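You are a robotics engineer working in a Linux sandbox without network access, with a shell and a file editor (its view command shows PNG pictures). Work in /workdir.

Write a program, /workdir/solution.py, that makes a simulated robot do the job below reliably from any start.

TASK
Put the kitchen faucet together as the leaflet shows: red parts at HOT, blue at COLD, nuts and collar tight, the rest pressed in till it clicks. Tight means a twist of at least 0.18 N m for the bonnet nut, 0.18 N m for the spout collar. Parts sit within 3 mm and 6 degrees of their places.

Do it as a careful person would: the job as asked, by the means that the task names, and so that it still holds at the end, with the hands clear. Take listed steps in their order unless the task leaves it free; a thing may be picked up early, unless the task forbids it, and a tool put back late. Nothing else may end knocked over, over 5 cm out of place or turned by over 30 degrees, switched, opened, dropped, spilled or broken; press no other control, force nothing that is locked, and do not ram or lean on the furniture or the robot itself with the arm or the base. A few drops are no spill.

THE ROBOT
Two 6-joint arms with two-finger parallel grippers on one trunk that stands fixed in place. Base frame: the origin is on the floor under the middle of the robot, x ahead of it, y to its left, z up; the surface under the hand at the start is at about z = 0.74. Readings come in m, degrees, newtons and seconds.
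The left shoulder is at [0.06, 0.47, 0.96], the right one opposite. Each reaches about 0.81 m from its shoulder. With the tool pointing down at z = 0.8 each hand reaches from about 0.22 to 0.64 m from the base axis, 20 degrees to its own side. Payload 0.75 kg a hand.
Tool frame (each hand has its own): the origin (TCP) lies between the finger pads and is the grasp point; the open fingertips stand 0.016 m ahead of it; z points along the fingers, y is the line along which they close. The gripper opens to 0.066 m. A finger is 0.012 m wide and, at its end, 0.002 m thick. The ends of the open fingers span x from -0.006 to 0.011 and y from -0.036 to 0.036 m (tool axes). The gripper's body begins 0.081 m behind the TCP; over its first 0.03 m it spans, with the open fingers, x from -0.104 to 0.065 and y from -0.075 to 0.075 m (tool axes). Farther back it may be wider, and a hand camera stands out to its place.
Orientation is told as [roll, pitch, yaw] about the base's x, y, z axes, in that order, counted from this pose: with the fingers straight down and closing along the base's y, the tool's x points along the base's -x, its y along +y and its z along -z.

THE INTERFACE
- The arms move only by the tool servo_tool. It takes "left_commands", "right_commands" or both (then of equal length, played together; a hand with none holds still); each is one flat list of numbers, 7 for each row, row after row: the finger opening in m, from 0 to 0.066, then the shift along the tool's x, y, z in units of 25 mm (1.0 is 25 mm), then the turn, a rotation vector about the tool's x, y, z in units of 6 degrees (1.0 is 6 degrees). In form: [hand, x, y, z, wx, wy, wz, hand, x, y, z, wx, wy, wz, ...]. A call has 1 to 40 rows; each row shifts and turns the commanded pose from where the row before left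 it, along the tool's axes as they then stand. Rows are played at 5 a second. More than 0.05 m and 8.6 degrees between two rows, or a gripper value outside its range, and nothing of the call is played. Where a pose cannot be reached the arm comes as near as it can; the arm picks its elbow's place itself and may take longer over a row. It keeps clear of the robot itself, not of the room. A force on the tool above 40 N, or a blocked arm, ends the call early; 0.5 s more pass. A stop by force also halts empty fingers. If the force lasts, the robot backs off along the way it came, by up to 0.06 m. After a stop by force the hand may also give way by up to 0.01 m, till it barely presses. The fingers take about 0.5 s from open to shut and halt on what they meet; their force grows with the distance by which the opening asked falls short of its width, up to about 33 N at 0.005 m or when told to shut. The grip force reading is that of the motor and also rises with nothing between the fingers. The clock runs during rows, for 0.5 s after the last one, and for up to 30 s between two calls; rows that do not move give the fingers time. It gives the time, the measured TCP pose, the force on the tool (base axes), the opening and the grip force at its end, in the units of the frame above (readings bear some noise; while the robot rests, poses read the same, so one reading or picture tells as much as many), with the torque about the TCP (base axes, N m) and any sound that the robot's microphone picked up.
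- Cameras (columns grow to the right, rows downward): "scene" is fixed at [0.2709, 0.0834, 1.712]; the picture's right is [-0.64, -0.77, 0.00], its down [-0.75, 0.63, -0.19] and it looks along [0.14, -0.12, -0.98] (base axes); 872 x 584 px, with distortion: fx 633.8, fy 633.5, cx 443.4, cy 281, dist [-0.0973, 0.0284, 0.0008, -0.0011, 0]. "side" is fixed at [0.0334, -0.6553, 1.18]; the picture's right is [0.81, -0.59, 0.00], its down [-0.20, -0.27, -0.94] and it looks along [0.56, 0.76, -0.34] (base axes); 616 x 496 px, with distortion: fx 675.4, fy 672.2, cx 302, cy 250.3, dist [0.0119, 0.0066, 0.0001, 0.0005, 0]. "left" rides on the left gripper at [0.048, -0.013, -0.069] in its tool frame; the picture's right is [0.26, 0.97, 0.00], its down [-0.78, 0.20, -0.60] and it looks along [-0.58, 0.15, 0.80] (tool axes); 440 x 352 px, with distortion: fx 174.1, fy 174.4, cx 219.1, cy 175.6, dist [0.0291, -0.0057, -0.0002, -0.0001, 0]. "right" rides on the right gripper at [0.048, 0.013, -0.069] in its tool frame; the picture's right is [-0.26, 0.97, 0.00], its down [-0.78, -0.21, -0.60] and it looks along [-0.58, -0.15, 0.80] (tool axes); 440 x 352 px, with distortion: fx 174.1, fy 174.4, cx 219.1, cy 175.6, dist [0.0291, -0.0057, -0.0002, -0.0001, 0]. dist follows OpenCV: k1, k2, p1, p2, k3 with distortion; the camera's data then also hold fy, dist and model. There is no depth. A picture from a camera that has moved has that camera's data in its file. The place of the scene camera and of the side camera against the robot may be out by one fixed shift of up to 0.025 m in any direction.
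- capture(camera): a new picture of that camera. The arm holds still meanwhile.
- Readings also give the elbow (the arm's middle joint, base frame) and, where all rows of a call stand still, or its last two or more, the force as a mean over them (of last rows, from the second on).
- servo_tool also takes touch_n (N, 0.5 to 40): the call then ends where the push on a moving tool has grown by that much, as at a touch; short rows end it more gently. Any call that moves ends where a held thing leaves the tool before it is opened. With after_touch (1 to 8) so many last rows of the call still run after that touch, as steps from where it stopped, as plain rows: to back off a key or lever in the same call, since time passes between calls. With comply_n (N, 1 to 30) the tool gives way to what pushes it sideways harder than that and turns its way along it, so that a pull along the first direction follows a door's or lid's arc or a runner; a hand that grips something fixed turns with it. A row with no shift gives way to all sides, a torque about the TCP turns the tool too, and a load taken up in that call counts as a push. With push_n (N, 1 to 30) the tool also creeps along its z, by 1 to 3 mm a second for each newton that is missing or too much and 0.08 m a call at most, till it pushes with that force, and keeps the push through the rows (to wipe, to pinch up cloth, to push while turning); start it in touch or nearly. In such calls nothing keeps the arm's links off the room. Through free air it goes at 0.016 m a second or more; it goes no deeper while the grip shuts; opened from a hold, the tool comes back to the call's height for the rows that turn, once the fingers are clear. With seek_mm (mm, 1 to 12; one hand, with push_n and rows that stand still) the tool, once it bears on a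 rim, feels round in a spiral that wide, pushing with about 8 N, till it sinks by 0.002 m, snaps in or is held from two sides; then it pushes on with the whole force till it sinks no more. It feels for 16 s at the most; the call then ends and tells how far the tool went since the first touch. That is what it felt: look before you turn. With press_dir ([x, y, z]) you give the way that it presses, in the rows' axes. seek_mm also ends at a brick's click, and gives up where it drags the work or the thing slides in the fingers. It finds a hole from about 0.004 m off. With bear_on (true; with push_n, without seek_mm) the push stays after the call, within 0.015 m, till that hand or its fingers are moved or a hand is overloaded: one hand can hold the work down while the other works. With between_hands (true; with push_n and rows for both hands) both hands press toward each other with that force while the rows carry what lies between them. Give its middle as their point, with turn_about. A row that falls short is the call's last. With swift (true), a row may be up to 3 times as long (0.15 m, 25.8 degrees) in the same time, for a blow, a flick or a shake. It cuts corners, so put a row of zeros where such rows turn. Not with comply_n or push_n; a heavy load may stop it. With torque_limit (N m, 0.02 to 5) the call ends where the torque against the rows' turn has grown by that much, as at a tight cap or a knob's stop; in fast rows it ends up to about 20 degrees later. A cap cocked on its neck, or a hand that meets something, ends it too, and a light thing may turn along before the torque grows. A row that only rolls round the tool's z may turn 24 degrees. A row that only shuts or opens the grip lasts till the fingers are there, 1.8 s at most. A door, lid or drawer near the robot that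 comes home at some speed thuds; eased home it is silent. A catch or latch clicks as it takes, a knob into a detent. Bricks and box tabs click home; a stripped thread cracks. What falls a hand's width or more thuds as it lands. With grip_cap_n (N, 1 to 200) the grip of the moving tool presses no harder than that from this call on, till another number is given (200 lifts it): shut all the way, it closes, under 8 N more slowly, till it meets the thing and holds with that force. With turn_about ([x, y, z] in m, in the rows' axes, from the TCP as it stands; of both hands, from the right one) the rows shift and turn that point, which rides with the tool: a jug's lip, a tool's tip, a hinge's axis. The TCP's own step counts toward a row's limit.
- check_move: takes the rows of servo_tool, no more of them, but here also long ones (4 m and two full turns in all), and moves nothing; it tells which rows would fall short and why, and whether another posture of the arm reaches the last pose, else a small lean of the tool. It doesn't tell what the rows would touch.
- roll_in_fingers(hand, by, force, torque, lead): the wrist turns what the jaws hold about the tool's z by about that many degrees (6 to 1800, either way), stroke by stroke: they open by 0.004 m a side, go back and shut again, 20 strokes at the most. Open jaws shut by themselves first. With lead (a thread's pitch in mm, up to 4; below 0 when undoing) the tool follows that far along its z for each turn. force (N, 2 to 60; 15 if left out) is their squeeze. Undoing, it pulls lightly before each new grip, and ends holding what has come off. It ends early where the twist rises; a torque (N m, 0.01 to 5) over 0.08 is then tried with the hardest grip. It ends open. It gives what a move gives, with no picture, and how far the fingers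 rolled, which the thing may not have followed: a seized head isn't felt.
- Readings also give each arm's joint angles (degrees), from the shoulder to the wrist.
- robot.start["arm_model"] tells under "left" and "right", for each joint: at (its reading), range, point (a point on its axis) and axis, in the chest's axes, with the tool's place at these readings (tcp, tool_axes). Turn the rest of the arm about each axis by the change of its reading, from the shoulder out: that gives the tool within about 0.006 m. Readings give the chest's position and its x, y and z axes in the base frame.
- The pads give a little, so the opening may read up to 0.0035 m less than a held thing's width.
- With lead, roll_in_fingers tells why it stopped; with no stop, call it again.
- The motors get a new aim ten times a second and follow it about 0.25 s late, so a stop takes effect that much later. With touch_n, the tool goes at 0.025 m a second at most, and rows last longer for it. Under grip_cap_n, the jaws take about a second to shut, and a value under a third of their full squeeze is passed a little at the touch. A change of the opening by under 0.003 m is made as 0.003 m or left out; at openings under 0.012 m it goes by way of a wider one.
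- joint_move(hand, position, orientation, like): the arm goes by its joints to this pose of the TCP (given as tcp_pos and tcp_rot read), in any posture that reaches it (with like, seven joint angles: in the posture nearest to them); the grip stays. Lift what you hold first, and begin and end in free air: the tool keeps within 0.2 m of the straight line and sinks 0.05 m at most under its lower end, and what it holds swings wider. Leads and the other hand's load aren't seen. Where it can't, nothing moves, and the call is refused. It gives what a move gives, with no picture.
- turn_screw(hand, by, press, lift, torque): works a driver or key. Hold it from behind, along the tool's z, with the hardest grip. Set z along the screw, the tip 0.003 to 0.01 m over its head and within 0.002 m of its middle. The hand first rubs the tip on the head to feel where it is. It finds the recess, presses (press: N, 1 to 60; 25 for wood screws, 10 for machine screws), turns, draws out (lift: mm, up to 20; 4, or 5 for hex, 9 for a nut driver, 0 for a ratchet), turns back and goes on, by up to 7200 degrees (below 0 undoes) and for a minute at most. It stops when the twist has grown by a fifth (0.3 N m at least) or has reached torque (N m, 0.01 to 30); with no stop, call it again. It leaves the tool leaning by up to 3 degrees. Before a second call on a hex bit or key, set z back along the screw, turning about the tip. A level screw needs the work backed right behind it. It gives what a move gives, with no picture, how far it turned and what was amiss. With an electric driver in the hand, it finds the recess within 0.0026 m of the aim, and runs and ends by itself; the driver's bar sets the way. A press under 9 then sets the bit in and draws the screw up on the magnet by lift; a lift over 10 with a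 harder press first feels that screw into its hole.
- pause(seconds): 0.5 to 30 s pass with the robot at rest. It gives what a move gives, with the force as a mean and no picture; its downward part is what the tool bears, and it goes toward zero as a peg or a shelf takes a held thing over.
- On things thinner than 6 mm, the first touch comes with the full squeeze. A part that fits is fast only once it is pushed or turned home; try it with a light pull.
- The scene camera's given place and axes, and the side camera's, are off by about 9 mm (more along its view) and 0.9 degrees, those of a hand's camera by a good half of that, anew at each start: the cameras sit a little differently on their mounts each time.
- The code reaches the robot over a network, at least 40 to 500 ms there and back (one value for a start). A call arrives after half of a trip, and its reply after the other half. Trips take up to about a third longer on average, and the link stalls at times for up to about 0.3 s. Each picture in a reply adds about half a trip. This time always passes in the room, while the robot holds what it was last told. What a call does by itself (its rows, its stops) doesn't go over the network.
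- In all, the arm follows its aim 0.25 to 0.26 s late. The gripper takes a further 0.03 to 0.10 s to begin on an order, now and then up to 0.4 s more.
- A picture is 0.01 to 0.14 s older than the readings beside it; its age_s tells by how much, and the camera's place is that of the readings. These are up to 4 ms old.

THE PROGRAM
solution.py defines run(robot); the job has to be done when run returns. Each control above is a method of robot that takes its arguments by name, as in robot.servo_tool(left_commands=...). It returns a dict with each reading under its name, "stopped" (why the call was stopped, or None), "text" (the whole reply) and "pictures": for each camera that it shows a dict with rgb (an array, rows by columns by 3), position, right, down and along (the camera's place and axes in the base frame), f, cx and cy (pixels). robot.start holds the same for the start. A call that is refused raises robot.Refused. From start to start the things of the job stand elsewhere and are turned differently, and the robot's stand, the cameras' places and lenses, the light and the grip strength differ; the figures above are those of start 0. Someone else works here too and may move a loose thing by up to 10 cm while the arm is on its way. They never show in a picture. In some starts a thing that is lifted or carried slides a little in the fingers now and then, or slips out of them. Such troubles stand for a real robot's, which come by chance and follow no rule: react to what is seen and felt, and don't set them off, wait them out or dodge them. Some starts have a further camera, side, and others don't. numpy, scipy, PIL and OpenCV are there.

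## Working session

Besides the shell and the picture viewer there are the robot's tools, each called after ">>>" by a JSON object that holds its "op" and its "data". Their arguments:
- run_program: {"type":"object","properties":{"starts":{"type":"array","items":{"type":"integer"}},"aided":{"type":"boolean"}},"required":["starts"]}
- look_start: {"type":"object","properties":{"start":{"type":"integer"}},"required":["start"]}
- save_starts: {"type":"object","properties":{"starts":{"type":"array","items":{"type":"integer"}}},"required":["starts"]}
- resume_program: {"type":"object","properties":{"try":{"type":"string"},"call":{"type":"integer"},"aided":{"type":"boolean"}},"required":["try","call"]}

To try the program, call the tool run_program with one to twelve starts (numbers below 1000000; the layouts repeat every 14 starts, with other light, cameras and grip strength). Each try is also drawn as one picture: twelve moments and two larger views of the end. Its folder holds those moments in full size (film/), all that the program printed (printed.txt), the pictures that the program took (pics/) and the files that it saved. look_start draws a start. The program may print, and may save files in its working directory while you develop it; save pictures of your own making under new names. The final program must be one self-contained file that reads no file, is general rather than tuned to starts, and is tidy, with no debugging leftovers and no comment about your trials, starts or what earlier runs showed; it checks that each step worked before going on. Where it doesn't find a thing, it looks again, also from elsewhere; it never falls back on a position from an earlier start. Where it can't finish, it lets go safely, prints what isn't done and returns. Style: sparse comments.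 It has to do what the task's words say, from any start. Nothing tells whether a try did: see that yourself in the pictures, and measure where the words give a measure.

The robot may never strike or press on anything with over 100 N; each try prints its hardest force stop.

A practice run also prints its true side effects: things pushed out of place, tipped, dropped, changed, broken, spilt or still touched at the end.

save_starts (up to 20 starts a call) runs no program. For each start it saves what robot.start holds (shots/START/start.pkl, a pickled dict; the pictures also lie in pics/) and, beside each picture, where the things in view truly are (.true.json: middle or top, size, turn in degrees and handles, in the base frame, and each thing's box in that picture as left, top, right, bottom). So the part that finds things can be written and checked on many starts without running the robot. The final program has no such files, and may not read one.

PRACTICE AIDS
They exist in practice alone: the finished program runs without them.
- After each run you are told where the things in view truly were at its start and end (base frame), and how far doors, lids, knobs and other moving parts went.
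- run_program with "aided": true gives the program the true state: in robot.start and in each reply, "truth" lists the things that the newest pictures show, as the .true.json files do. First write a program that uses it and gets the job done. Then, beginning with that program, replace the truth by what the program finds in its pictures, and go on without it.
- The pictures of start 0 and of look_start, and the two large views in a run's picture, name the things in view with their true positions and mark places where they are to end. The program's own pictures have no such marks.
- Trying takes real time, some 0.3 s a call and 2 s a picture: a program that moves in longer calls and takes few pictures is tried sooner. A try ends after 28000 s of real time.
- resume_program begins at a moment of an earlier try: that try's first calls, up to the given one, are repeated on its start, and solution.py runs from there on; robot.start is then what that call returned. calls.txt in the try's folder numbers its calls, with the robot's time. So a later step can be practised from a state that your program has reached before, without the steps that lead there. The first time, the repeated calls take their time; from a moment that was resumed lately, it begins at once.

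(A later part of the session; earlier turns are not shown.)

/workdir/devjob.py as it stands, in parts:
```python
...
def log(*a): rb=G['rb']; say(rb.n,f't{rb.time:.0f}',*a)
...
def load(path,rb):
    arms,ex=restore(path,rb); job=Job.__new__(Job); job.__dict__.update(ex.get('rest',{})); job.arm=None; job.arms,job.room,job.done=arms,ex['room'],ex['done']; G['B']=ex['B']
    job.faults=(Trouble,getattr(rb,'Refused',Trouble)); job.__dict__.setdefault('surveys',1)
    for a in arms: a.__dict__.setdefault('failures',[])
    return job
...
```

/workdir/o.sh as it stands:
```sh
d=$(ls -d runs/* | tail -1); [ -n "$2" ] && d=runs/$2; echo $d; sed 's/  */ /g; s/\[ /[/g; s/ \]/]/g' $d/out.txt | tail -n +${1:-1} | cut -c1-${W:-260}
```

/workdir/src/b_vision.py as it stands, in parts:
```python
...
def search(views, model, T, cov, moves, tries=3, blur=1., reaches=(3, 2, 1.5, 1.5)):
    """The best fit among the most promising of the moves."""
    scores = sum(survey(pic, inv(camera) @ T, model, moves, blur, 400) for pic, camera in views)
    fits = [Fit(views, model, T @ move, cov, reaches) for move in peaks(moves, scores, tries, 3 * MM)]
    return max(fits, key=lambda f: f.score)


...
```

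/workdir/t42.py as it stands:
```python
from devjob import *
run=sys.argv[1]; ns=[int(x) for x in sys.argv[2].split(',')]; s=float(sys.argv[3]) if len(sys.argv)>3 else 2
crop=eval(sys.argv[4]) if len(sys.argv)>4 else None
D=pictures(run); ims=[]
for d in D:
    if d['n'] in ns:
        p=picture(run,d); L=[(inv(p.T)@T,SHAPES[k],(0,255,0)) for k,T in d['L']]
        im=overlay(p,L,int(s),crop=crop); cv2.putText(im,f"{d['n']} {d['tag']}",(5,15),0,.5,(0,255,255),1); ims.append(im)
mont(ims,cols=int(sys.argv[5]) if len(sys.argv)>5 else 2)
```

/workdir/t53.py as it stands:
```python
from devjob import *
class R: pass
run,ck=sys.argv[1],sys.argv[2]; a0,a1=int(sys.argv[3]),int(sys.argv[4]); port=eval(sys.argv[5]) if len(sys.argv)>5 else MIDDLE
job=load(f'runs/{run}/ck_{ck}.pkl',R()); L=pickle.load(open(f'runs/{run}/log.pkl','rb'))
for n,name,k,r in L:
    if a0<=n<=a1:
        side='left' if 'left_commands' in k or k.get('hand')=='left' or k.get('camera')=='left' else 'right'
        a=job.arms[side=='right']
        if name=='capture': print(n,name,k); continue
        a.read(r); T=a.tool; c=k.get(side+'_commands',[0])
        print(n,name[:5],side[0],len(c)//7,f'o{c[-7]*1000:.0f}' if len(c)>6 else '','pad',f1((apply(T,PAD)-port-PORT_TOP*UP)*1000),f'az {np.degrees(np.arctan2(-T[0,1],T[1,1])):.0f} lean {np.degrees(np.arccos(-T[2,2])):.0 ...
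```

```bash
cd /workdir && python t53.py 029_start53 4 314 330 MIDDLE; echo; python t53.py 029_start61 4 176 190 MIDDLE; echo; python t53.py 029_start58 3 156 168 COLD
```

```text
314 servo r 0  pad [-252.7 -300.7 176.4] az -0 lean 1 q [ 40 -17 115   0  83  42] F [-0.4 -0.5 0.8] Mz 0.01 w 38.3  
315 servo r 0  pad [-252.7 -300.7 176.4] az -0 lean 1 q [ 40 -17 115   0  83  42] F [0.4 0.2 -0.8] Mz -0.04 w 38.3  
316 servo r 0  pad [-252.7 -300.7 176.4] az -0 lean 1 q [ 40 -17 115   0  83  42] F [0.2 0.0 -0.0] Mz 0.00 w 38.3  
317 servo r 0  pad [-252.7 -300.7 176.4] az -0 lean 1 q [ 40 -17 115   0  83  42] F [-0.2 -0.1 0.5] Mz -0.01 w 38.3  
318 servo r 0  pad [-252.7 -300.7 176.4] az -0 lean 1 q [ 40 -17 115   0  83  42] F [-0.1 0.2 -0.5] Mz 0.00 w 38.3  
319 servo r 0  pad [-252.7 -300.7 176.4] az -0 lean 1 q [ 40 -17 115   0  83  42] F [0.0 -0.8 -0.3] Mz 0.00 w 38.3  
320 servo r 0  pad [-252.7 -300.7 176.4] az -0 lean 1 q [ 40 -17 115   0  83  42] F [0.1 -0.2 0.1] Mz 0.03 w 38.3  
321 servo r 0  pad [-252.7 -300.7 176.4] az -0 lean 1 q [ 40 -17 115   0  83  42] F [-0.5 0.1 -0.1] Mz -0.01 w 38.3  
322 servo r 0  pad [-252.7 -300.7 176.4] az -0 lean 1 q [ 40 -17 115   0  83  42] F [-0.1 -0.0 0.1] Mz -0.01 w 38.3  
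323 servo r 0  pad [-252.7 -300.8 176.4] az -0 lean 1 q [ 40 -17 115   0  83  42] F [0.6 0.1 -0.1] Mz -0.01 w 38.3  
324 servo r 0  pad [-252.7 -300.7 176.4] az -0 lean 1 q [ 40 -17 115   0  83  42] F [0.9 -0.2 0.0] Mz -0.04 w 38.3 stopped in row 3 (left hand): the force on the tool passed i 
325 joint l 0  pad [6.0 -6.8 9.4] az -45 lean 30 q [47 49 57 -3 42  2] F [6.0 -7.9 1.9] Mz 0.06 w 38.6  
326 servo r 0  pad [-252.7 -300.7 176.4] az -0 lean 1 q [ 40 -17 115   0  83  42] F [0.0 -0.0 0.1] Mz 0.01 w 38.3  
327 servo r 0  pad [-252.7 -300.7 176.4] az -0 lean 1 q [ 40 -17 115   0  83  42] F [0.1 0.5 0.6] Mz -0.01 w 38.3  
328 servo r 0  pad [-252.7 -300.7 176.4] az -0 lean 1 q [ 40 -17 115   0  83  42] F [-0.1 -0.4 0.1] Mz 0.02 w 38.3  
329 servo r 0  pad [-3.3 -12.6 31.2] az 76 lean 28 q [ 40  50  51  19  59 -41] F [-10.3 -10.1 -0.1] Mz -0.05 w 56.4  
330 servo r 0  pad [2.0 0.9 5.6] az 76 lean 28 q [ 41  55  46  19  58 -40] F [-12.0 -11.2 0.8] Mz 0.07 w 56.4  

176 servo r 0  pad [0.4 -0.6 27.1] az 45 lean 35 q [45 44 65  2 38  2] F [0.3 -0.7 -4.8] Mz 0.05 w 38.7  
177 capture {'camera': 'right'}
178 servo r 0  pad [1.2 0.5 28.8] az 45 lean 36 q [45 44 64  2 38  3] F [-8.4 -10.0 0.0] Mz 0.05 w 38.7  
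179 servo r 0  pad [0.9 0.4 27.4] az 45 lean 36 q [45 44 64  2 38  3] F [-7.7 -9.7 -0.5] Mz 0.09 w 38.7  
180 servo r 0  pad [0.9 0.6 27.5] az 45 lean 36 q [45 44 64  2 38  3] F [-8.1 -8.9 0.2] Mz 0.06 w 38.7  
181 capture {'camera': 'right'}
182 servo r 0  pad [0.9 1.0 21.4] az 45 lean 35 q [45 45 64  2 38  3] F [-6.8 -5.4 0.0] Mz -0.05 w 38.7  
183 servo r 0  pad [-1.9 -0.5 15.8] az 45 lean 34 q [45 45 64  3 39  2] F [-1.9 -1.6 3.6] Mz -0.08 w 38.7  
184 servo r 0  pad [-0.2 0.1 12.5] az 45 lean 35 q [45 46 64  3 38  2] F [-4.6 -4.0 5.2] Mz 0.04 w 37.4  
185 servo r 0  pad [0.0 0.1 12.4] az 45 lean 35 q [45 46 64  3 38  2] F [-2.8 -2.9 4.8] Mz 0.04 w 37.4  
186 servo r 0  pad [2.0 1.9 12.6] az 45 lean 35 q [45 46 64  2 37  2] F [-0.4 0.1 -6.3] Mz -0.06 w 37.8 stopped in row 2 (right hand): the force on the tool passed  
187 joint r 0  pad [2.0 2.0 13.3] az 45 lean 35 q [45 46 64  3 37  2] F [-3.1 -2.4 -2.3] Mz 0.02 w 37.4  
188 servo r 0  pad [2.3 1.4 48.9] az 45 lean 35 q [45 43 62  3 42  2] F [-0.5 0.1 -5.2] Mz 0.04 w 37.4  
189 servo r 0  pad [3.0 -0.0 43.9] az 30 lean 35 q [ 48  45  60 -13  45  29] F [-0.8 -3.3 0.1] Mz 0.01 w 37.4  
190 capture {'camera': 'right'}

156 servo r 0  pad [1.3 0.3 11.0] az -0 lean 20 q [ 44  44  63 -17  62  49] F [-0.5 -2.7 6.1] Mz 0.04 w 14.6  
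157 servo r 0  pad [1.2 0.2 11.0] az 0 lean 20 q [ 44  44  63 -17  62  49] F [3.1 1.2 10.2] Mz -0.12 w 14.6  
158 servo r 0  pad [1.2 0.1 11.0] az -0 lean 20 q [ 44  44  63 -17  62  49] F [-0.8 -4.0 11.9] Mz 0.19 w 14.6  
159 servo r 0  pad [1.3 -0.0 11.1] az -0 lean 20 q [ 44  44  63 -17  62  49] F [-1.0 -2.3 15.8] Mz -0.02 w 14.6  
160 servo r 0  pad [1.3 -0.1 11.1] az -0 lean 20 q [ 44  44  63 -17  62  49] F [2.4 0.9 20.1] Mz -0.02 w 14.6  
161 servo r 0  pad [1.2 -0.1 11.2] az -0 lean 20 q [ 44  44  63 -17  62  49] F [11.5 9.8 25.8] Mz -0.11 w 14.6  
162 servo r 0  pad [1.2 -0.2 11.2] az -0 lean 20 q [ 44  44  63 -17  62  49] F [13.5 12.3 30.1] Mz -0.06 w 14.6  
163 servo r 0  pad [1.2 -0.3 11.2] az -0 lean 20 q [ 44  44  63 -17  62  49] F [13.4 11.5 32.7] Mz -0.11 w 14.6  
164 servo r 0  pad [1.3 0.1 10.6] az -0 lean 20 q [ 44  44  63 -17  62  49] F [5.5 4.9 -0.5] Mz 0.02 w 14.6 stopped in row 3 (right hand): the force on the tool passed  
165 joint r 0  pad [1.4 0.3 10.7] az -0 lean 20 q [ 44  44  63 -17  62  49] F [-0.7 -1.3 -2.1] Mz 0.08 w 14.6  
166 servo r 0  pad [1.2 1.0 44.2] az 0 lean 20 q [ 44  42  60 -16  66  47] F [-0.3 -0.1 -4.9] Mz -0.04 w 14.6  
167 servo r 0  pad [0.6 1.6 52.1] az -15 lean 20 q [ 45  45  53 -19  75  62] F [-9.9 -11.9 -2.5] Mz 0.09 w 14.6  
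168 capture {'camera': 'right'}
```

```bash
cd /workdir && sed -i "s/side='left' if 'left_commands' in k or/side='left' if '(left hand' in r.get('text','')[:0] or abs(np.subtract(r.get('left_joint angles',0),prev)).max()>.05 and name!='capture' or/; s/^for n,name,k,r in L:/prev=0\nfor n,name,k,r in L:/" t53.py && cat >> t53.py <<'E'
    prev=r.get('left_joint angles',prev)
E
W=200 sh o.sh 1 029_start64 | awk '/stock/ && !s {print; s=1}'; W=170 sh o.sh 1 029_start64 | awk '/STEP 1/,/STEP 3/' | head -60; python tev.py 029_start64 | head
```

```text
39 t80 stock 16 pics: cartridge board [-22.9 281.0 740.7], spout board [-88.0 -261.2 740.4], spout [-13.3 -245.0 741.8], bonnet nut [-220.3 46.4 740.4], bonnet nut [-160.5 187.4 740.4], spout collar [
75 t180 STEP 1 red cartridge cpu 50
75 t180 pick left red cartridge [-95.1 279.1 744.1] az -30 lean 10 strain 0.1
78 t190 locate reg- q 0.62 s 81 alt [0.6 1.3] d [-1.3 0.1 0.0] | true-est [1.5 0.3 -0.1] yaw 1 tilt 0
82 t194 locate reg- q 0.63 s 81 alt [] d [0.6 -0.4 -0.0] | true-est [0.8 0.7 -0.0] yaw 1 tilt 0
86 t198 locate reg- q 0.49 s 63 alt [] d [0.6 -0.4 0.0] | true-est [0.3 1.1 -0.0] yaw 1 tilt 0
87 t200 grip l F[4.4 -3.1 -1.3] Mz 0.06 w 14.5 32.6 
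90 t203 inspect reg- q 0.40 s 34 d [-0.6 0.0 0.3 -0.1 -0.1 0.0] w 14.5 foot[-95.3 177.4 -52.2] tilt[0.3 -0.5] | true-est [-0.6 0.5 0.2] yaw 2 tilt 1
90 t203 way l 12 rows 73 nodes 12 edges 0.9s toll 0.0
92 t207 inspect reg[0.6 -0.2 -0.2] q 0.43 s 38 d [1.2 -0.2 -0.4 0.0 0.1 0.0] w 14.5 foot[-2.1 1.5 17.0] tilt[0.4 -0.2] | true-est [-0.7 0.5 -0.0] yaw -14 tilt 1
98 t214 inspect reg[-0.1 0.0 -0.0] q 0.48 s 43 d [0.3 0.0 0.2 -0.2 0.1 0.0] w 14.5 foot[1.0 0.6 0.5] tilt[-0.6 -0.2] | true-est [-0.8 0.4 0.5] yaw -14 tilt 0
101 t216 inspect reg[0.2 -0.3 -0.1] q 0.45 s 40 d [-0.1 -0.0 0.0 0.1 -0.0 -0.0] w 14.5 foot[0.1 0.3 3.2] tilt[-0.5 -0.0] | true-est [-0.9 0.7 0.8] yaw -14 tilt 0
102 t218 push 0 l F[-12.7 8.0 -1.7] Mz -0.07 w 14.5 foot[0.2 -0.3 -3.3] tilt[0.1 0.1] 
103 t219 push 3 l F[1.6 -1.5 2.1] Mz -0.03 w 14.5 foot[0.5 -0.5 -4.3] tilt[0.1 0.1] 
104 t221 push 0 l F[1.0 -1.1 2.7] Mz 0.04 w 14.5 foot[-0.1 -0.3 -21.5] tilt[0.3 -0.0] 
105 t223 push 4 l F[5.5 -3.3 4.8] Mz -0.04 w 14.5 foot[-0.1 -0.2 -25.4] tilt[0.2 0.1] 
106 t224 push 8 l F[4.3 -3.1 11.1] Mz -0.12 w 14.5 foot[-0.1 -0.2 -25.5] tilt[0.1 0.1] 
107 t225 push 12 l F[8.3 -6.3 12.5] Mz -0.04 w 14.5 foot[0.2 -0.3 -25.8] tilt[0.0 0.0] 
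108 t226 push 16 l F[-1.4 1.7 14.0] Mz -0.06 w 14.5 foot[0.2 -0.4 -26.0] tilt[-0.0 0.0] 
109 t228 push 0 l F[6.6 -5.2 5.6] Mz -0.01 w 14.5 foot[0.2 -0.4 -25.9] tilt[0.0 -0.1] 
112 t232 CHECK red cartridge reg[-0.2 0.5 0.1] rise 1.5 q 0.48 yaw -14.8 | true-est [0.2 -0.0 0.0] yaw -13 tilt 0
112 t232 STEP 2 blue cartridge cpu 54
112 t232 pick left blue cartridge [-39.8 280.6 744.0] az -45 lean 28 strain 1.6
112 t232 way l 13 rows 71 nodes 11 edges 0.8s toll 0.0
114 t240 locate reg- q 0.68 s 90 alt [3.9 1.9 1.4] d [-0.8 0.1 0.0] | true-est [-0.3 -0.2 0.1] yaw 1 tilt 0
116 t242 locate reg- q 0.64 s 86 alt [] d [-0.1 -0.0 0.0] | true-est [-0.2 -0.2 0.0] yaw 1 tilt 0
121 t248 locate reg- q 0.46 s 61 alt [] d [0.1 -0.2 0.0] | true-est [-0.4 0.1 0.0] yaw 1 tilt 0
122 t249 grip l F[-5.7 3.1 3.5] Mz -0.05 w 14.4 33.0 
125 t253 inspect reg[0.4 0.3 0.7] q 0.59 s 61 d [-0.7 -0.2 -0.6 -0.4 0.1 0.2] w 14.4 foot[-40.2 179.1 -52.5] tilt[0.5 -0.4] | true-est [0.3 -0.1 -0.5] yaw 1 tilt 1
125 t253 set_down [-126.7 -110.5 740.0]
125 t253 way l 21 rows 57 nodes 23 edges 1.6s toll 0.0
127 t260 inspect reg[-0.1 -0.7 -0.4] q 0.55 s 57 d [0.1 0.1 -0.3 0.2 -0.0 -0.1] w 14.4 foot[-129.8 -5.1 -67.5] tilt[0.6 -0.3] | true-est [1.1 -0.8 -1.5] yaw -14 tilt 1
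134 t270 set down
134 t270 pick right blue cartridge [-126.7 -110.7 740.0] az 60 lean 20 strain 0.3
135 t277 way r 16 rows 73 nodes 9 edges 0.6s toll 1.0
137 t282 locate reg[-0.2 0.2 1.2] q 0.70 s 92 alt [1.1 0.5] d [0.7 0.8 0.0] | true-est [0.2 -0.4 -0.0] yaw -14 tilt 0
139 t284 locate reg[-0.0 -0.2 0.2] q 0.71 s 92 alt [] d [-0.1 0.6 0.0] | true-est [0.1 -1.0 0.0] yaw -14 tilt 0
143 t288 locate reg[-0.1 0.2 0.3] q 0.72 s 95 alt [] d [0.1 -0.1 -0.0] | true-est [0.1 -0.9 0.0] yaw -14 tilt 0
144 t290 grip r F[4.8 4.7 -1.4] Mz -0.09 w 14.4 32.8 
147 t293 inspect reg[0.2 0.2 0.4] q 0.70 s 67 d [-0.2 0.0 -0.2 -0.4 0.1 0.1] w 14.4 foot[-127.3 -6.6 -55.4] tilt[0.4 0.0] | true-est [-0.4 -1.3 0.4] yaw -14 tilt 0
147 t293 way r 9 rows 62 nodes 6 edges 0.6s toll 0.5
149 t296 inspect reg[-0.2 -0.1 -0.3] q 0.59 s 56 d [-0.1 0.1 0.1 0.4 0.0 -0.1] w 14.4 foot[-0.9 0.3 17.1] tilt[-0.1 0.0] | true-est [-0.7 -1.2 -0.1] yaw -29 tilt 0
151 t298 inspect reg[0.0 -0.1 -0.2] q 0.62 s 59 d [-0.0 -0.0 0.2 -0.0 -0.1 0.0] w 14.4 foot[-0.3 0.0 3.2] tilt[-0.2 0.1] | true-est [-0.4 -0.8 -0.2] yaw -29 tilt 0
152 t300 push 0 r F[1.4 2.4 1.5] Mz 0.07 w 14.4 foot[-0.2 -0.2 -4.5] tilt[-0.2 0.1] 
153 t303 push 0 r F[0.2 2.0 2.0] Mz 0.07 w 14.4 foot[0.2 -0.0 -22.4] tilt[-0.3 -0.0] 
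154 t304 push 4 r F[-1.5 0.5 4.4] Mz -0.07 w 14.4 foot[0.0 -0.1 -24.7] tilt[0.0 -0.3] 
155 t305 push 8 r F[0.1 -1.3 7.7] Mz 0.08 w 14.4 foot[0.1 -0.4 -24.7] tilt[0.0 -0.0] 
156 t306 push 12 r F[3.6 1.7 11.9] Mz -0.08 w 14.4 foot[0.1 -0.5 -24.7] tilt[0.0 -0.0] 
157 t308 push 16 r F[6.0 4.1 15.7] Mz -0.09 w 14.4 foot[0.1 -0.6 -24.6] tilt[0.0 0.0] 
158 t310 push 0 r F[5.4 4.7 6.7] Mz -0.06 w 14.4 foot[0.3 -0.2 -25.0] tilt[-0.1 -0.0] 
161 t314 CHECK blue cartridge reg[-0.0 0.3 -0.2] rise 0.3 q 0.65 yaw -29.9 | true-est [0.3 -0.8 0.0] yaw -29 tilt 0
161 t314 STEP 3 spout collar cpu 66
029_start64
  77 189.6 wall plate [0.803, 0.438, 0.951] -> [0.651, 0.623, 0.951] tilt 0 yaw -90.0 -94.0 near 0.44
  77 189.6 wall plate [0.803, 0.438, 0.957] -> [0.651, 0.622, 0.957] tilt 0 yaw -89.0 -93.0 near 0.44
  79 191.4 wall plate [0.651, 0.622, 0.957] -> [0.803, 0.438, 0.951] tilt 0 yaw -93.0 -90.0 near 0.44
  80 192.5 wall plate [0.651, 0.623, 0.951] -> [0.651, 0.622, 0.957] tilt 0 yaw -94.0 -93.0 near 0.44
  83 195.5 wall plate [0.651, 0.622, 0.957] -> [0.803, 0.438, 0.951] tilt 0 yaw -93.0 -90.0 near 0.45
  87 199.5 wall plate [0.651, 0.623, 0.951] -> [0.651, 0.622, 0.957] tilt 0 yaw -94.0 -93.0 near 0.45
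  111 232.0 wall plate [0.651, 0.622, 0.957] -> [0.803, 0.438, 0.951] tilt 0 yaw -93.0 -90.0 near 0.45
  111 232.0 wall plate [0.651, 0.622, 0.957] -> [0.803, 0.438, 0.957] tilt 0 yaw -93.0 -89.0 near 0.45
  122 249.3 red index button [0.519, 0.282, 0.76] -> [0.526, 0.292, 0.766] tilt 39 yaw -89.0 -156.0 near 0.06
```

```bash
cd /workdir && cat > t54.py <<'E'
import pickle,sys,numpy as np
run=sys.argv[1]; a0,a1=int(sys.argv[2]),int(sys.argv[3]); keys=sys.argv[4].split(',')
for n,name,k,r in pickle.load(open(f'runs/{run}/log.pkl','rb')):
    if a0<=n<=a1: print(n,name[:5],r.get('time'),r.get('heard') or '',[(t['name'],t['centre'],t['yaw'],t['tilt']) for t in r.get('truth') or [] if any(x in t['name'] for x in keys)])
E
python t54.py 029_start64 112 126 'button,cartridge board'; python t53.py 029_start64 2 112 125 "np.array([-.0398,.2806,.744-PORT_TOP])"; rm -f v/*.png; python t42.py 029_start64 114,116,121,125 2 None 2
```

```text
112 captu None  [('red index button', [0.519, 0.282, 0.76], -89.0, 0), ('blue index button', [0.564, 0.283, 0.76], -89.0, 0), ('cartridge board', [0.487, 0.281, 0.749], -89.0, 0)]
113 servo 240.4  [('red index button', [0.519, 0.282, 0.76], -89.0, 0), ('blue index button', [0.564, 0.283, 0.76], -89.0, 0), ('cartridge board', [0.487, 0.281, 0.749], -89.0, 0)]
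114 captu None  [('red index button', [0.519, 0.282, 0.76], -89.0, 0), ('blue index button', [0.564, 0.283, 0.76], -89.0, 0), ('cartridge board', [0.487, 0.281, 0.749], -89.0, 0)]
115 servo 242.5  [('red index button', [0.519, 0.282, 0.76], -89.0, 0), ('blue index button', [0.564, 0.283, 0.76], -89.0, 0), ('cartridge board', [0.487, 0.281, 0.749], -89.0, 0)]
116 captu None  [('red index button', [0.519, 0.282, 0.76], -89.0, 0), ('blue index button', [0.564, 0.283, 0.76], -89.0, 0), ('cartridge board', [0.487, 0.281, 0.749], -89.0, 0)]
117 servo 244.5  [('red index button', [0.519, 0.282, 0.76], -89.0, 0), ('blue index button', [0.564, 0.283, 0.76], -89.0, 0), ('cartridge board', [0.487, 0.281, 0.749], -89.0, 0)]
118 servo 245.5  [('red index button', [0.519, 0.282, 0.76], -89.0, 0), ('blue index button', [0.564, 0.283, 0.76], -89.0, 0), ('cartridge board', [0.487, 0.281, 0.749], -89.0, 0)]
119 servo 246.6  [('red index button', [0.519, 0.282, 0.76], -89.0, 0), ('blue index button', [0.564, 0.283, 0.76], -89.0, 0), ('cartridge board', [0.487, 0.281, 0.749], -89.0, 0)]
120 servo 247.7  [('red index button', [0.519, 0.282, 0.76], -89.0, 0), ('blue index button', [0.564, 0.283, 0.76], -89.0, 0), ('cartridge board', [0.487, 0.281, 0.749], -89.0, 0)]
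121 captu None  [('red index button', [0.519, 0.282, 0.76], -89.0, 0), ('blue index button', [0.564, 0.283, 0.76], -89.0, 0), ('cartridge board', [0.487, 0.281, 0.749], -89.0, 0)]
122 servo 249.3  [('red index button', [0.526, 0.292, 0.766], -156.0, 39), ('blue index button', [0.571, 0.292, 0.766], -142.0, 39), ('cartridge board', [0.489, 0.282, 0.749], -88.0, 0)]
123 servo 250.9  [('red index button', [0.525, 0.292, 0.766], -156.0, 39), ('blue index button', [0.57, 0.292, 0.766], -142.0, 39), ('cartridge board', [0.488, 0.282, 0.749], -88.0, 0)]
124 servo 252.7  [('red index button', [0.525, 0.292, 0.766], -156.0, 39), ('blue index button', [0.57, 0.292, 0.766], -142.0, 39), ('cartridge board', [0.488, 0.282, 0.749], -88.0, 0)]
125 captu None  [('red index button', [0.525, 0.292, 0.766], -156.0, 39), ('blue index button', [0.57, 0.292, 0.766], -142.0, 39), ('cartridge board', [0.488, 0.282, 0.749], -88.0, 0)]
126 servo 259.7  [('red index button', [0.525, 0.292, 0.766], -156.0, 39), ('blue index button', [0.57, 0.292, 0.766], -142.0, 39), ('cartridge board', [0.488, 0.282, 0.749], -88.0, 0)]
112 capture {'camera': 'left'}
113 servo l 0  pad [-14.4 16.8 82.1] az -45 lean 28 q [ 18  16 121  38  21 -58] F [6.6 -3.8 -3.2] Mz -0.06 w 37.6  
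114 capture {'camera': 'left'}
115 servo l 0  pad [-6.7 6.4 52.1] az -45 lean 28 q [ 19  22 119  44  18 -64] F [-5.7 2.3 3.4] Mz -0.05 w 37.6  
116 capture {'camera': 'left'}
117 servo l 0  pad [-0.3 -0.8 37.3] az -45 lean 28 q [ 20  25 117  47  16 -66] F [-6.6 1.9 4.7] Mz -0.04 w 37.6  
118 servo l 0  pad [0.2 -0.9 36.9] az -45 lean 28 q [ 20  25 117  48  16 -67] F [1.2 -0.1 2.7] Mz -0.08 w 37.6  
119 servo l 0  pad [-1.9 0.8 35.0] az -45 lean 28 q [ 20  25 118  48  16 -67] F [0.6 0.2 0.6] Mz -0.04 w 37.6  
120 servo l 0  pad [-0.8 0.4 35.8] az -45 lean 28 q [ 20  25 118  47  16 -67] F [-5.8 1.5 3.8] Mz 0.06 w 37.6  
121 capture {'camera': 'left'}
122 servo l 0  pad [1.1 -0.2 37.2] az -45 lean 28 q [ 20  25 117  47  16 -66] F [-5.7 3.1 3.5] Mz -0.05 w 14.4  
123 servo l 0  pad [-0.5 -0.5 54.9] az -45 lean 28 q [ 20  23 117  39  19 -58] F [-1.1 0.0 -5.8] Mz 0.00 w 14.4  
124 servo l 0  pad [-0.1 -0.7 74.9] az -45 lean 28 q [ 20  20 116  33  21 -52] F [-0.7 0.4 -6.4] Mz 0.00 w 14.4  
125 capture {'camera': 'left'}
```

View /workdir/v/a.png

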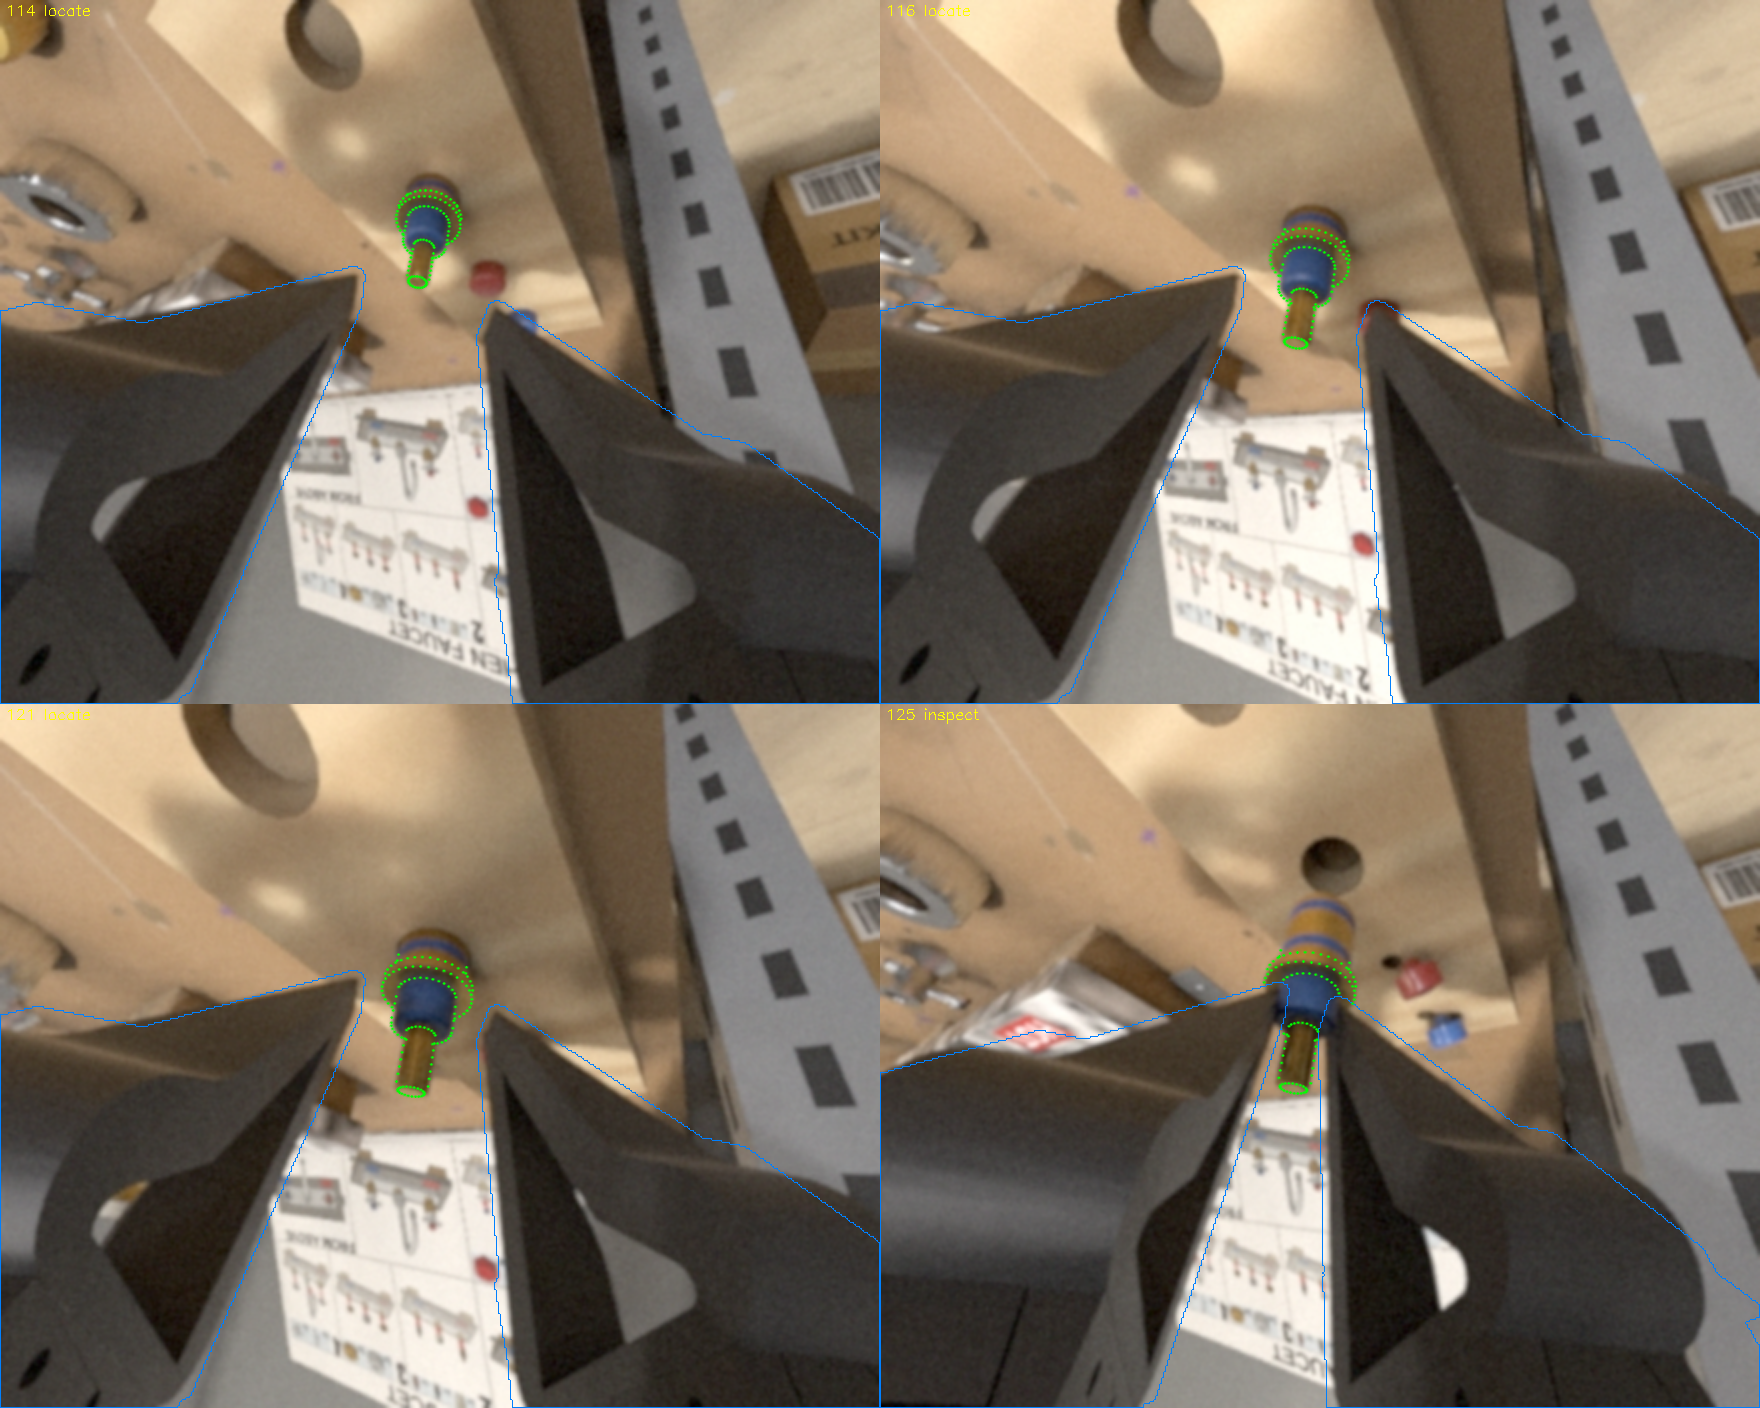

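```bash
cd /workdir && python tev.py 029_start61 | grep -v "wall plate" | head -8; W=170 sh o.sh 1 029_start61 | awk '/STEP 6/,/GAVE/' | cut -c1-400 | head -30; W=170 sh o.sh 1 029_start64 | awk '/pick right spout/,/TROUBLE/' | tail -22
```

```text
029_start61
  186 335.4 stopped: stopped in row 2 (right hand): the force on the tool passed its limit at 40 N (the readings are from after the stop); the commanded pose is now the me heard: None
  638 1145.1 gooseneck spout [0.488, -0.213, 0.852] -> [0.396, -0.18, 0.85] tilt 3 yaw -87.0 -150.0 near 0.25
  638 1145.1 spout board [0.471, -0.234, 0.762] -> [0.349, -0.229, 0.762] tilt 0 yaw -87.0 -105.0 near 0.29
579 t1033 STEP 6 spout cpu 80
579 t1033 pick right cross handle [-96.3 45.1 740.1] az 33 lean 28 strain 0.9
579 t1033 way r 15 rows 58 nodes 6 edges 0.6s toll 1.0
581 t1039 locate reg[0.1 -0.1 0.2] q 0.55 s 72 alt [2.4 2.7] d [0.1 0.7 4.5] | true-est [0.3 -0.2 -0.1] yaw -11 tilt 0
584 t1042 locate reg[-0.3 0.1 0.4] q 0.48 s 63 alt [] d [0.1 -0.3 -2.6] | true-est [-0.0 -0.3 -0.1] yaw -11 tilt 0
590 t1048 locate reg[0.0 0.2 0.0] q 0.48 s 61 alt [] d [0.6 -0.9 -0.9] | true-est [-1.0 -0.8 -0.0] yaw -11 tilt 0
591 t1050 grip r F[-2.6 -3.1 3.5] Mz 0.03 w 27.5 32.7 
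595 t1055 inspect reg[0.4 -0.2 -0.5] q 0.53 s 50 d [-1.4 -0.0 -1.4 0.1 -0.2 0.2] w 27.2 foot[-100.2 43.6 -56.5] tilt[0.3 0.2] yaw 79.0 | true-est [2.5 1.5 -4.5] yaw -10 t
595 t1055 set_down [-166.7 51.6 740.0]
597 t1058 inspect reg- q 0.54 s 51 d [0.5 -0.0 -0.5 0.1 0.0 0.3] w 27.2 foot[-167.7 49.4 -66.9] tilt[0.2 0.3] yaw 104.8 | true-est [2.0 2.6 -5.1] yaw 16 tilt 5
604 t1068 set down
604 t1068 pick left blue button [38.1 246.4 753.1] az -30 lean 0 strain 3.4
607 t1086 locate reg- q 0.81 s 32 alt [0.0 0.7] d [0.1 -0.6 -0.0] | true-est [-0.2 0.5 -0.1] yaw 6 tilt 0
609 t1087 locate reg- q 0.82 s 33 alt [] d [-0.1 0.0 -0.0] | true-est [-0.1 0.4 -0.1] yaw 6 tilt 0
611 t1089 locate reg- q 0.73 s 29 alt [] d [0.2 0.1 -0.0] | true-est [-0.2 0.4 -0.2] yaw 6 tilt 0
612 t1091 grip l F[-4.8 2.2 3.7] Mz -0.16 w 17.3 33.5 
615 t1095 inspect reg- q 0.82 s 16 d [0.9 -0.0 -0.7 0.0 0.0 0.0] w 17.3 foot[37.5 144.4 -43.5] tilt[0.3 -0.1] | true-est [0.5 0.4 -1.5] yaw 6 tilt 0
615 t1095 set_down [-220.0 -22.1 740.0]
615 t1095 way l 22 rows 54 nodes 17 edges 1.0s toll 1.1
617 t1102 inspect reg- q 0.88 s 19 d [-0.2 -0.0 0.3 0.0 -0.0 0.0] w 17.3 foot[-219.7 -21.8 -65.5] tilt[-0.2 0.0] | true-est [0.2 -0.3 0.5] yaw -39 tilt 0
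629 t1118 set down
629 t1118 pick right spout [36.8 -209.4 741.8] az 93 lean 45 strain 3.3
630 t1124 way r 31 rows 73 nodes 12 edges 1.1s toll 0.0
632 t1132 locate reg- q 0.50 s 67 alt [4.6 4.5] d [-2.5 15.1 9.9] | true-est [1.5 -15.3 0.2] yaw 3 tilt 1
632 t1132 pick right spout [33.7 -194.4 741.8] az 102 lean 45 strain 3.2
634 t1134 locate reg- q 0.45 s 60 alt [4.5 4.3 4.7] d [0.1 0.7 -0.4] | true-est [1.6 -16.0 0.3] yaw 3 tilt 1
637 t1138 TROUBLE Lost the spout isn't in its place
671 t1218 stock 16 pics: cartridge board [-40.4 238.1 740.4], spout board [-133.2 -236.8 740.0], cross handle [-164.9 53.7 739.9], cross handle [-151.6 -63.2 739.9], red 
671 t1218 TRUTH red valve cartridge [0.3 101.3 838.0] t0, blue valve cartridge [0.6 -100.7 838.0] t0, spout bushing [0.4 0.3 829.0] t0, bonnet nut [0.3 101.3 834.0] t0, b
671 t1218 TROUBLE Lost no spout in sight
660 t1192 locate reg- q 0.77 s 93 alt [4.8 5.1] d [2.3 0.2 1.0] | true-est [-1.4 -0.5 0.4] yaw -5 tilt 1
662 t1195 locate reg- q 0.77 s 79 alt [] d [-0.5 -1.7 -2.3] | true-est [-0.8 1.2 0.4] yaw -5 tilt 1
664 t1197 locate reg- q 0.69 s 60 alt [] d [-0.2 -0.5 -2.8] | true-est [-0.6 1.7 0.4] yaw -5 tilt 1
667 t1200 grip r F[2.7 0.5 -1.2] Mz 0.01 w 17.3 32.7 
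671 t1206 inspect reg[-0.3 -0.1 0.0] q 0.78 s 77 d [0.7 0.2 0.6 0.0 -0.2 0.1] w 17.3 foot[-13.0 -145.8 -34.5] tilt[-0.8 0.8] yaw -5.6 | true-est [0.7 2.0 1.5] yaw -5 tilt
671 t1206 way r 15 rows 63 nodes 12 edges 1.0s toll 0.0
675 t1214 inspect reg- q 0.62 s 200 d [-1.4 -0.0 -0.2 0.8 -0.9 0.4] w 17.3 foot[0.4 0.1 28.6] tilt[-0.2 -0.1] yaw -0.8 | true-est [2.3 0.5 1.4] yaw 1 tilt 0
682 t1221 inspect reg- q 0.61 s 197 d [-0.7 -0.1 0.7 0.1 0.2 -0.1] w 17.3 foot[-4.2 1.8 17.3] tilt[0.2 0.2] yaw 0.4 | true-est [2.9 -0.2 1.7] yaw 2 tilt 1
689 t1227 inspect reg[-0.2 0.1 -0.2] q 0.60 s 193 d [0.4 0.1 -0.8 -0.5 0.3 -0.3] w 17.3 foot[-0.2 -0.6 18.9] tilt[0.4 0.5] yaw 0.1 | true-est [3.0 0.2 1.1] yaw 1 tilt 1
690 t1230 push 0 r F[16.4 12.4 -2.0] Mz 0.01 w 17.3 foot[1.5 -1.3 11.0] tilt[-0.2 -0.1] yaw 0.1 
691 t1234 push 0 r F[2.3 1.1 0.1] Mz 0.03 w 17.3 foot[0.3 -0.4 -21.2] tilt[-0.5 -0.0] yaw -0.1 
693 t1234 inspect reg[-0.2 0.1 0.0] q 0.51 s 164 d [1.1 0.0 0.3 -0.5 0.6 -0.0] w 17.3 foot[-0.1 -2.2 -22.3] tilt[-0.1 0.6] yaw 0.3 | true-est [1.9 1.8 2.3] yaw 1 tilt 0
699 t1239 inspect reg- q 0.52 s 169 d [-0.2 -0.1 0.5 -0.1 0.3 -0.0] w 17.1 foot[0.5 -0.4 -22.5] tilt[-0.2 0.7] yaw 0.5 | true-est [1.2 0.9 2.5] yaw 1 tilt 0
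700 t1241 push 4 r F[5.9 5.3 5.9] Mz -0.15 w 17.1 foot[-0.6 -0.9 -27.7] tilt[0.1 -0.1] yaw 0.0 
701 t1242 push 8 r F[4.3 2.1 11.3] Mz -0.03 w 17.1 foot[-0.8 -0.5 -27.7] tilt[0.2 -0.4] yaw -0.1 
702 t1244 push 12 r F[-3.1 -3.1 12.7] Mz -0.15 w 17.3 foot[-1.0 -0.7 -27.6] tilt[0.2 -0.2] yaw 0.0 
703 t1245 push 16 r F[8.8 4.4 19.4] Mz 0.02 w 17.3 foot[-1.1 -0.8 -27.6] tilt[0.2 -0.2] yaw 0.1 
704 t1246 push 20 r F[9.8 6.1 23.0] Mz 0.05 w 17.3 foot[-1.3 -0.9 -27.7] tilt[0.3 -0.3] yaw 0.0 
705 t1247 push 24 r F[-1.2 -2.0 23.6] Mz -0.20 w 17.3 foot[-1.7 -1.0 -27.7] tilt[0.3 -0.2] yaw 0.1 
706 t1248 push 28 r F[0.2 -0.8 27.6] Mz -0.09 w 17.3 foot[-1.8 -1.3 -27.7] tilt[0.4 -0.2] yaw 0.1 
707 t1250 push 32 r F[7.6 4.8 26.3] Mz -0.10 w 17.7 foot[-3.0 -5.2 -37.1] tilt[1.0 0.6] yaw 0.2 
709 t1252 TROUBLE Trouble stopped in row 3 (right hand): the held thing left the tool; the commanded pose is now the measured one
```

```bash
cd /workdir && cat > t55.py <<'E'
import glob,re,collections
for f in sorted(glob.glob('runs/029*/out.txt')):
    step=None; out=collections.defaultdict(list)
    for l in open(f):
        m=re.search(r'STEP (\d+) (.*) cpu',l)
        if m: step=int(m.group(1))
        m=re.search(r'push (\d+) . F\[(.*?)\].*foot\[(.*?)\]',l)
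        if m and step in(0,1,2) and int(m.group(1))>3: out[step].append(m.group(3).split()[2][1:])
    print(f[-10:-8],' | '.join(' '.join(v) for v in out.values()))
E
python t55.py; python tev.py 029 | grep -v "wall plate" | grep -v stopped | head -40
```

```text
52 18.8 20.8 20.9 21.0 | 25.0 25.1 25.1 25.2 | 23.9 24.7 25.1 25.2
53 19.4 19.7 19.7 19.8 | 24.9 25.0 25.1 25.3 | 24.7 24.8 24.8 24.8
54 14.8 17.3 19.4 20.2 | 25.1 25.2 25.2 25.3 | 24.1 24.4 24.3 24.3
55 18.4 20.3 20.3 20.3 | 24.8 24.9 24.9 25.1 | 24.6 24.6 24.6 24.7
56 18.2 20.2 20.3 20.2 | 24.8 25.0 25.3 25.5 | 23.9 24.0 24.0 24.3
57 19.9 19.9 20.0 20.1 | 24.6 24.7 24.8 24.8 | 24.7 24.7 24.7 24.7
58 14.3 17.5 18.0 19.7 | 24.4 24.7 25.1 25.2 | 23.9 23.9 23.9 23.9 23.8 23.8 23.8 23.8 24.3 24.2 24.1 24.1
59 19.8 20.1 20.2 20.2 | 24.8 24.8 24.8 24.9 | 24.8 24.8 24.9 25.0
60 16.3 17.1 18.8 19.5 | 25.9 26.0 26.1 26.1 | 24.7 24.8 24.9 24.9
61 19.1 19.0 19.0 19.1 | 24.9 25.1 25.2 25.2 | 25.2 25.5 25.4 25.4
62 19.0 19.8 19.9 19.9 | 24.9 24.9 24.9 24.8 | 24.8 24.8 24.9 25.0
64 20.3 20.2 20.1 20.0 | 25.4 25.5 25.8 26.0 | 24.7 24.7 24.7 24.6
029_start52
029_start53
029_start54
029_start55
029_start56
029_start57
029_start58
029_start59
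029_start60
029_start61
  638 1145.1 gooseneck spout [0.488, -0.213, 0.852] -> [0.396, -0.18, 0.85] tilt 3 yaw -87.0 -150.0 near 0.25
  638 1145.1 spout board [0.471, -0.234, 0.762] -> [0.349, -0.229, 0.762] tilt 0 yaw -87.0 -105.0 near 0.29
029_start62
  729 1244.2 cross handle [0.345, 0.055, 0.756] -> [0.3, 0.016, 0.756] tilt 0 yaw -74.0 -73.0 near 0.09
029_start64
  122 249.3 red index button [0.519, 0.282, 0.76] -> [0.526, 0.292, 0.766] tilt 39 yaw -89.0 -156.0 near 0.06
  122 249.3 blue index button [0.564, 0.283, 0.76] -> [0.571, 0.292, 0.766] tilt 39 yaw -89.0 -142.0 near 0.10
```

```bash
cd /workdir && rm -f v/*.png; python t42.py 029_start61 632,634 2 None 2; python t54.py 029_start61 629 640 'spout board,goose' | cut -c1-170
```

```text
629 servo 1117.9  [('gooseneck spout', [0.488, -0.213, 0.852], -87.0, 1), ('spout board', [0.471, -0.234, 0.762], -87.0, 0)]
630 servo 1124.0  [('gooseneck spout', [0.488, -0.213, 0.852], -87.0, 1), ('spout board', [0.471, -0.234, 0.762], -87.0, 0)]
631 servo 1132.2  [('gooseneck spout', [0.488, -0.213, 0.852], -87.0, 1), ('spout board', [0.471, -0.234, 0.762], -87.0, 0)]
632 captu None  [('gooseneck spout', [0.488, -0.213, 0.852], -87.0, 1), ('spout board', [0.471, -0.234, 0.762], -87.0, 0)]
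633 servo 1134.2  [('gooseneck spout', [0.488, -0.213, 0.852], -87.0, 1), ('spout board', [0.471, -0.234, 0.762], -87.0, 0)]
634 captu None  [('gooseneck spout', [0.488, -0.213, 0.852], -87.0, 1), ('spout board', [0.471, -0.234, 0.762], -87.0, 0)]
635 servo 1137.1  [('gooseneck spout', [0.488, -0.213, 0.852], -87.0, 1), ('spout board', [0.471, -0.234, 0.762], -87.0, 0)]
636 servo 1138.2  [('gooseneck spout', [0.488, -0.213, 0.852], -87.0, 1), ('spout board', [0.471, -0.234, 0.762], -87.0, 0)]
637 captu None  [('gooseneck spout', [0.488, -0.213, 0.852], -87.0, 1), ('spout board', [0.471, -0.234, 0.762], -87.0, 0)]
638 servo 1145.1  [('gooseneck spout', [0.396, -0.18, 0.85], -150.0, 3), ('spout board', [0.349, -0.229, 0.762], -105.0, 0)]
639 servo 1147.8  [('gooseneck spout', [0.396, -0.18, 0.85], -150.0, 3), ('spout board', [0.349, -0.229, 0.762], -105.0, 0)]
640 captu None  [('gooseneck spout', [0.396, -0.18, 0.85], -150.0, 3), ('spout board', [0.349, -0.229, 0.762], -105.0, 0)]
```

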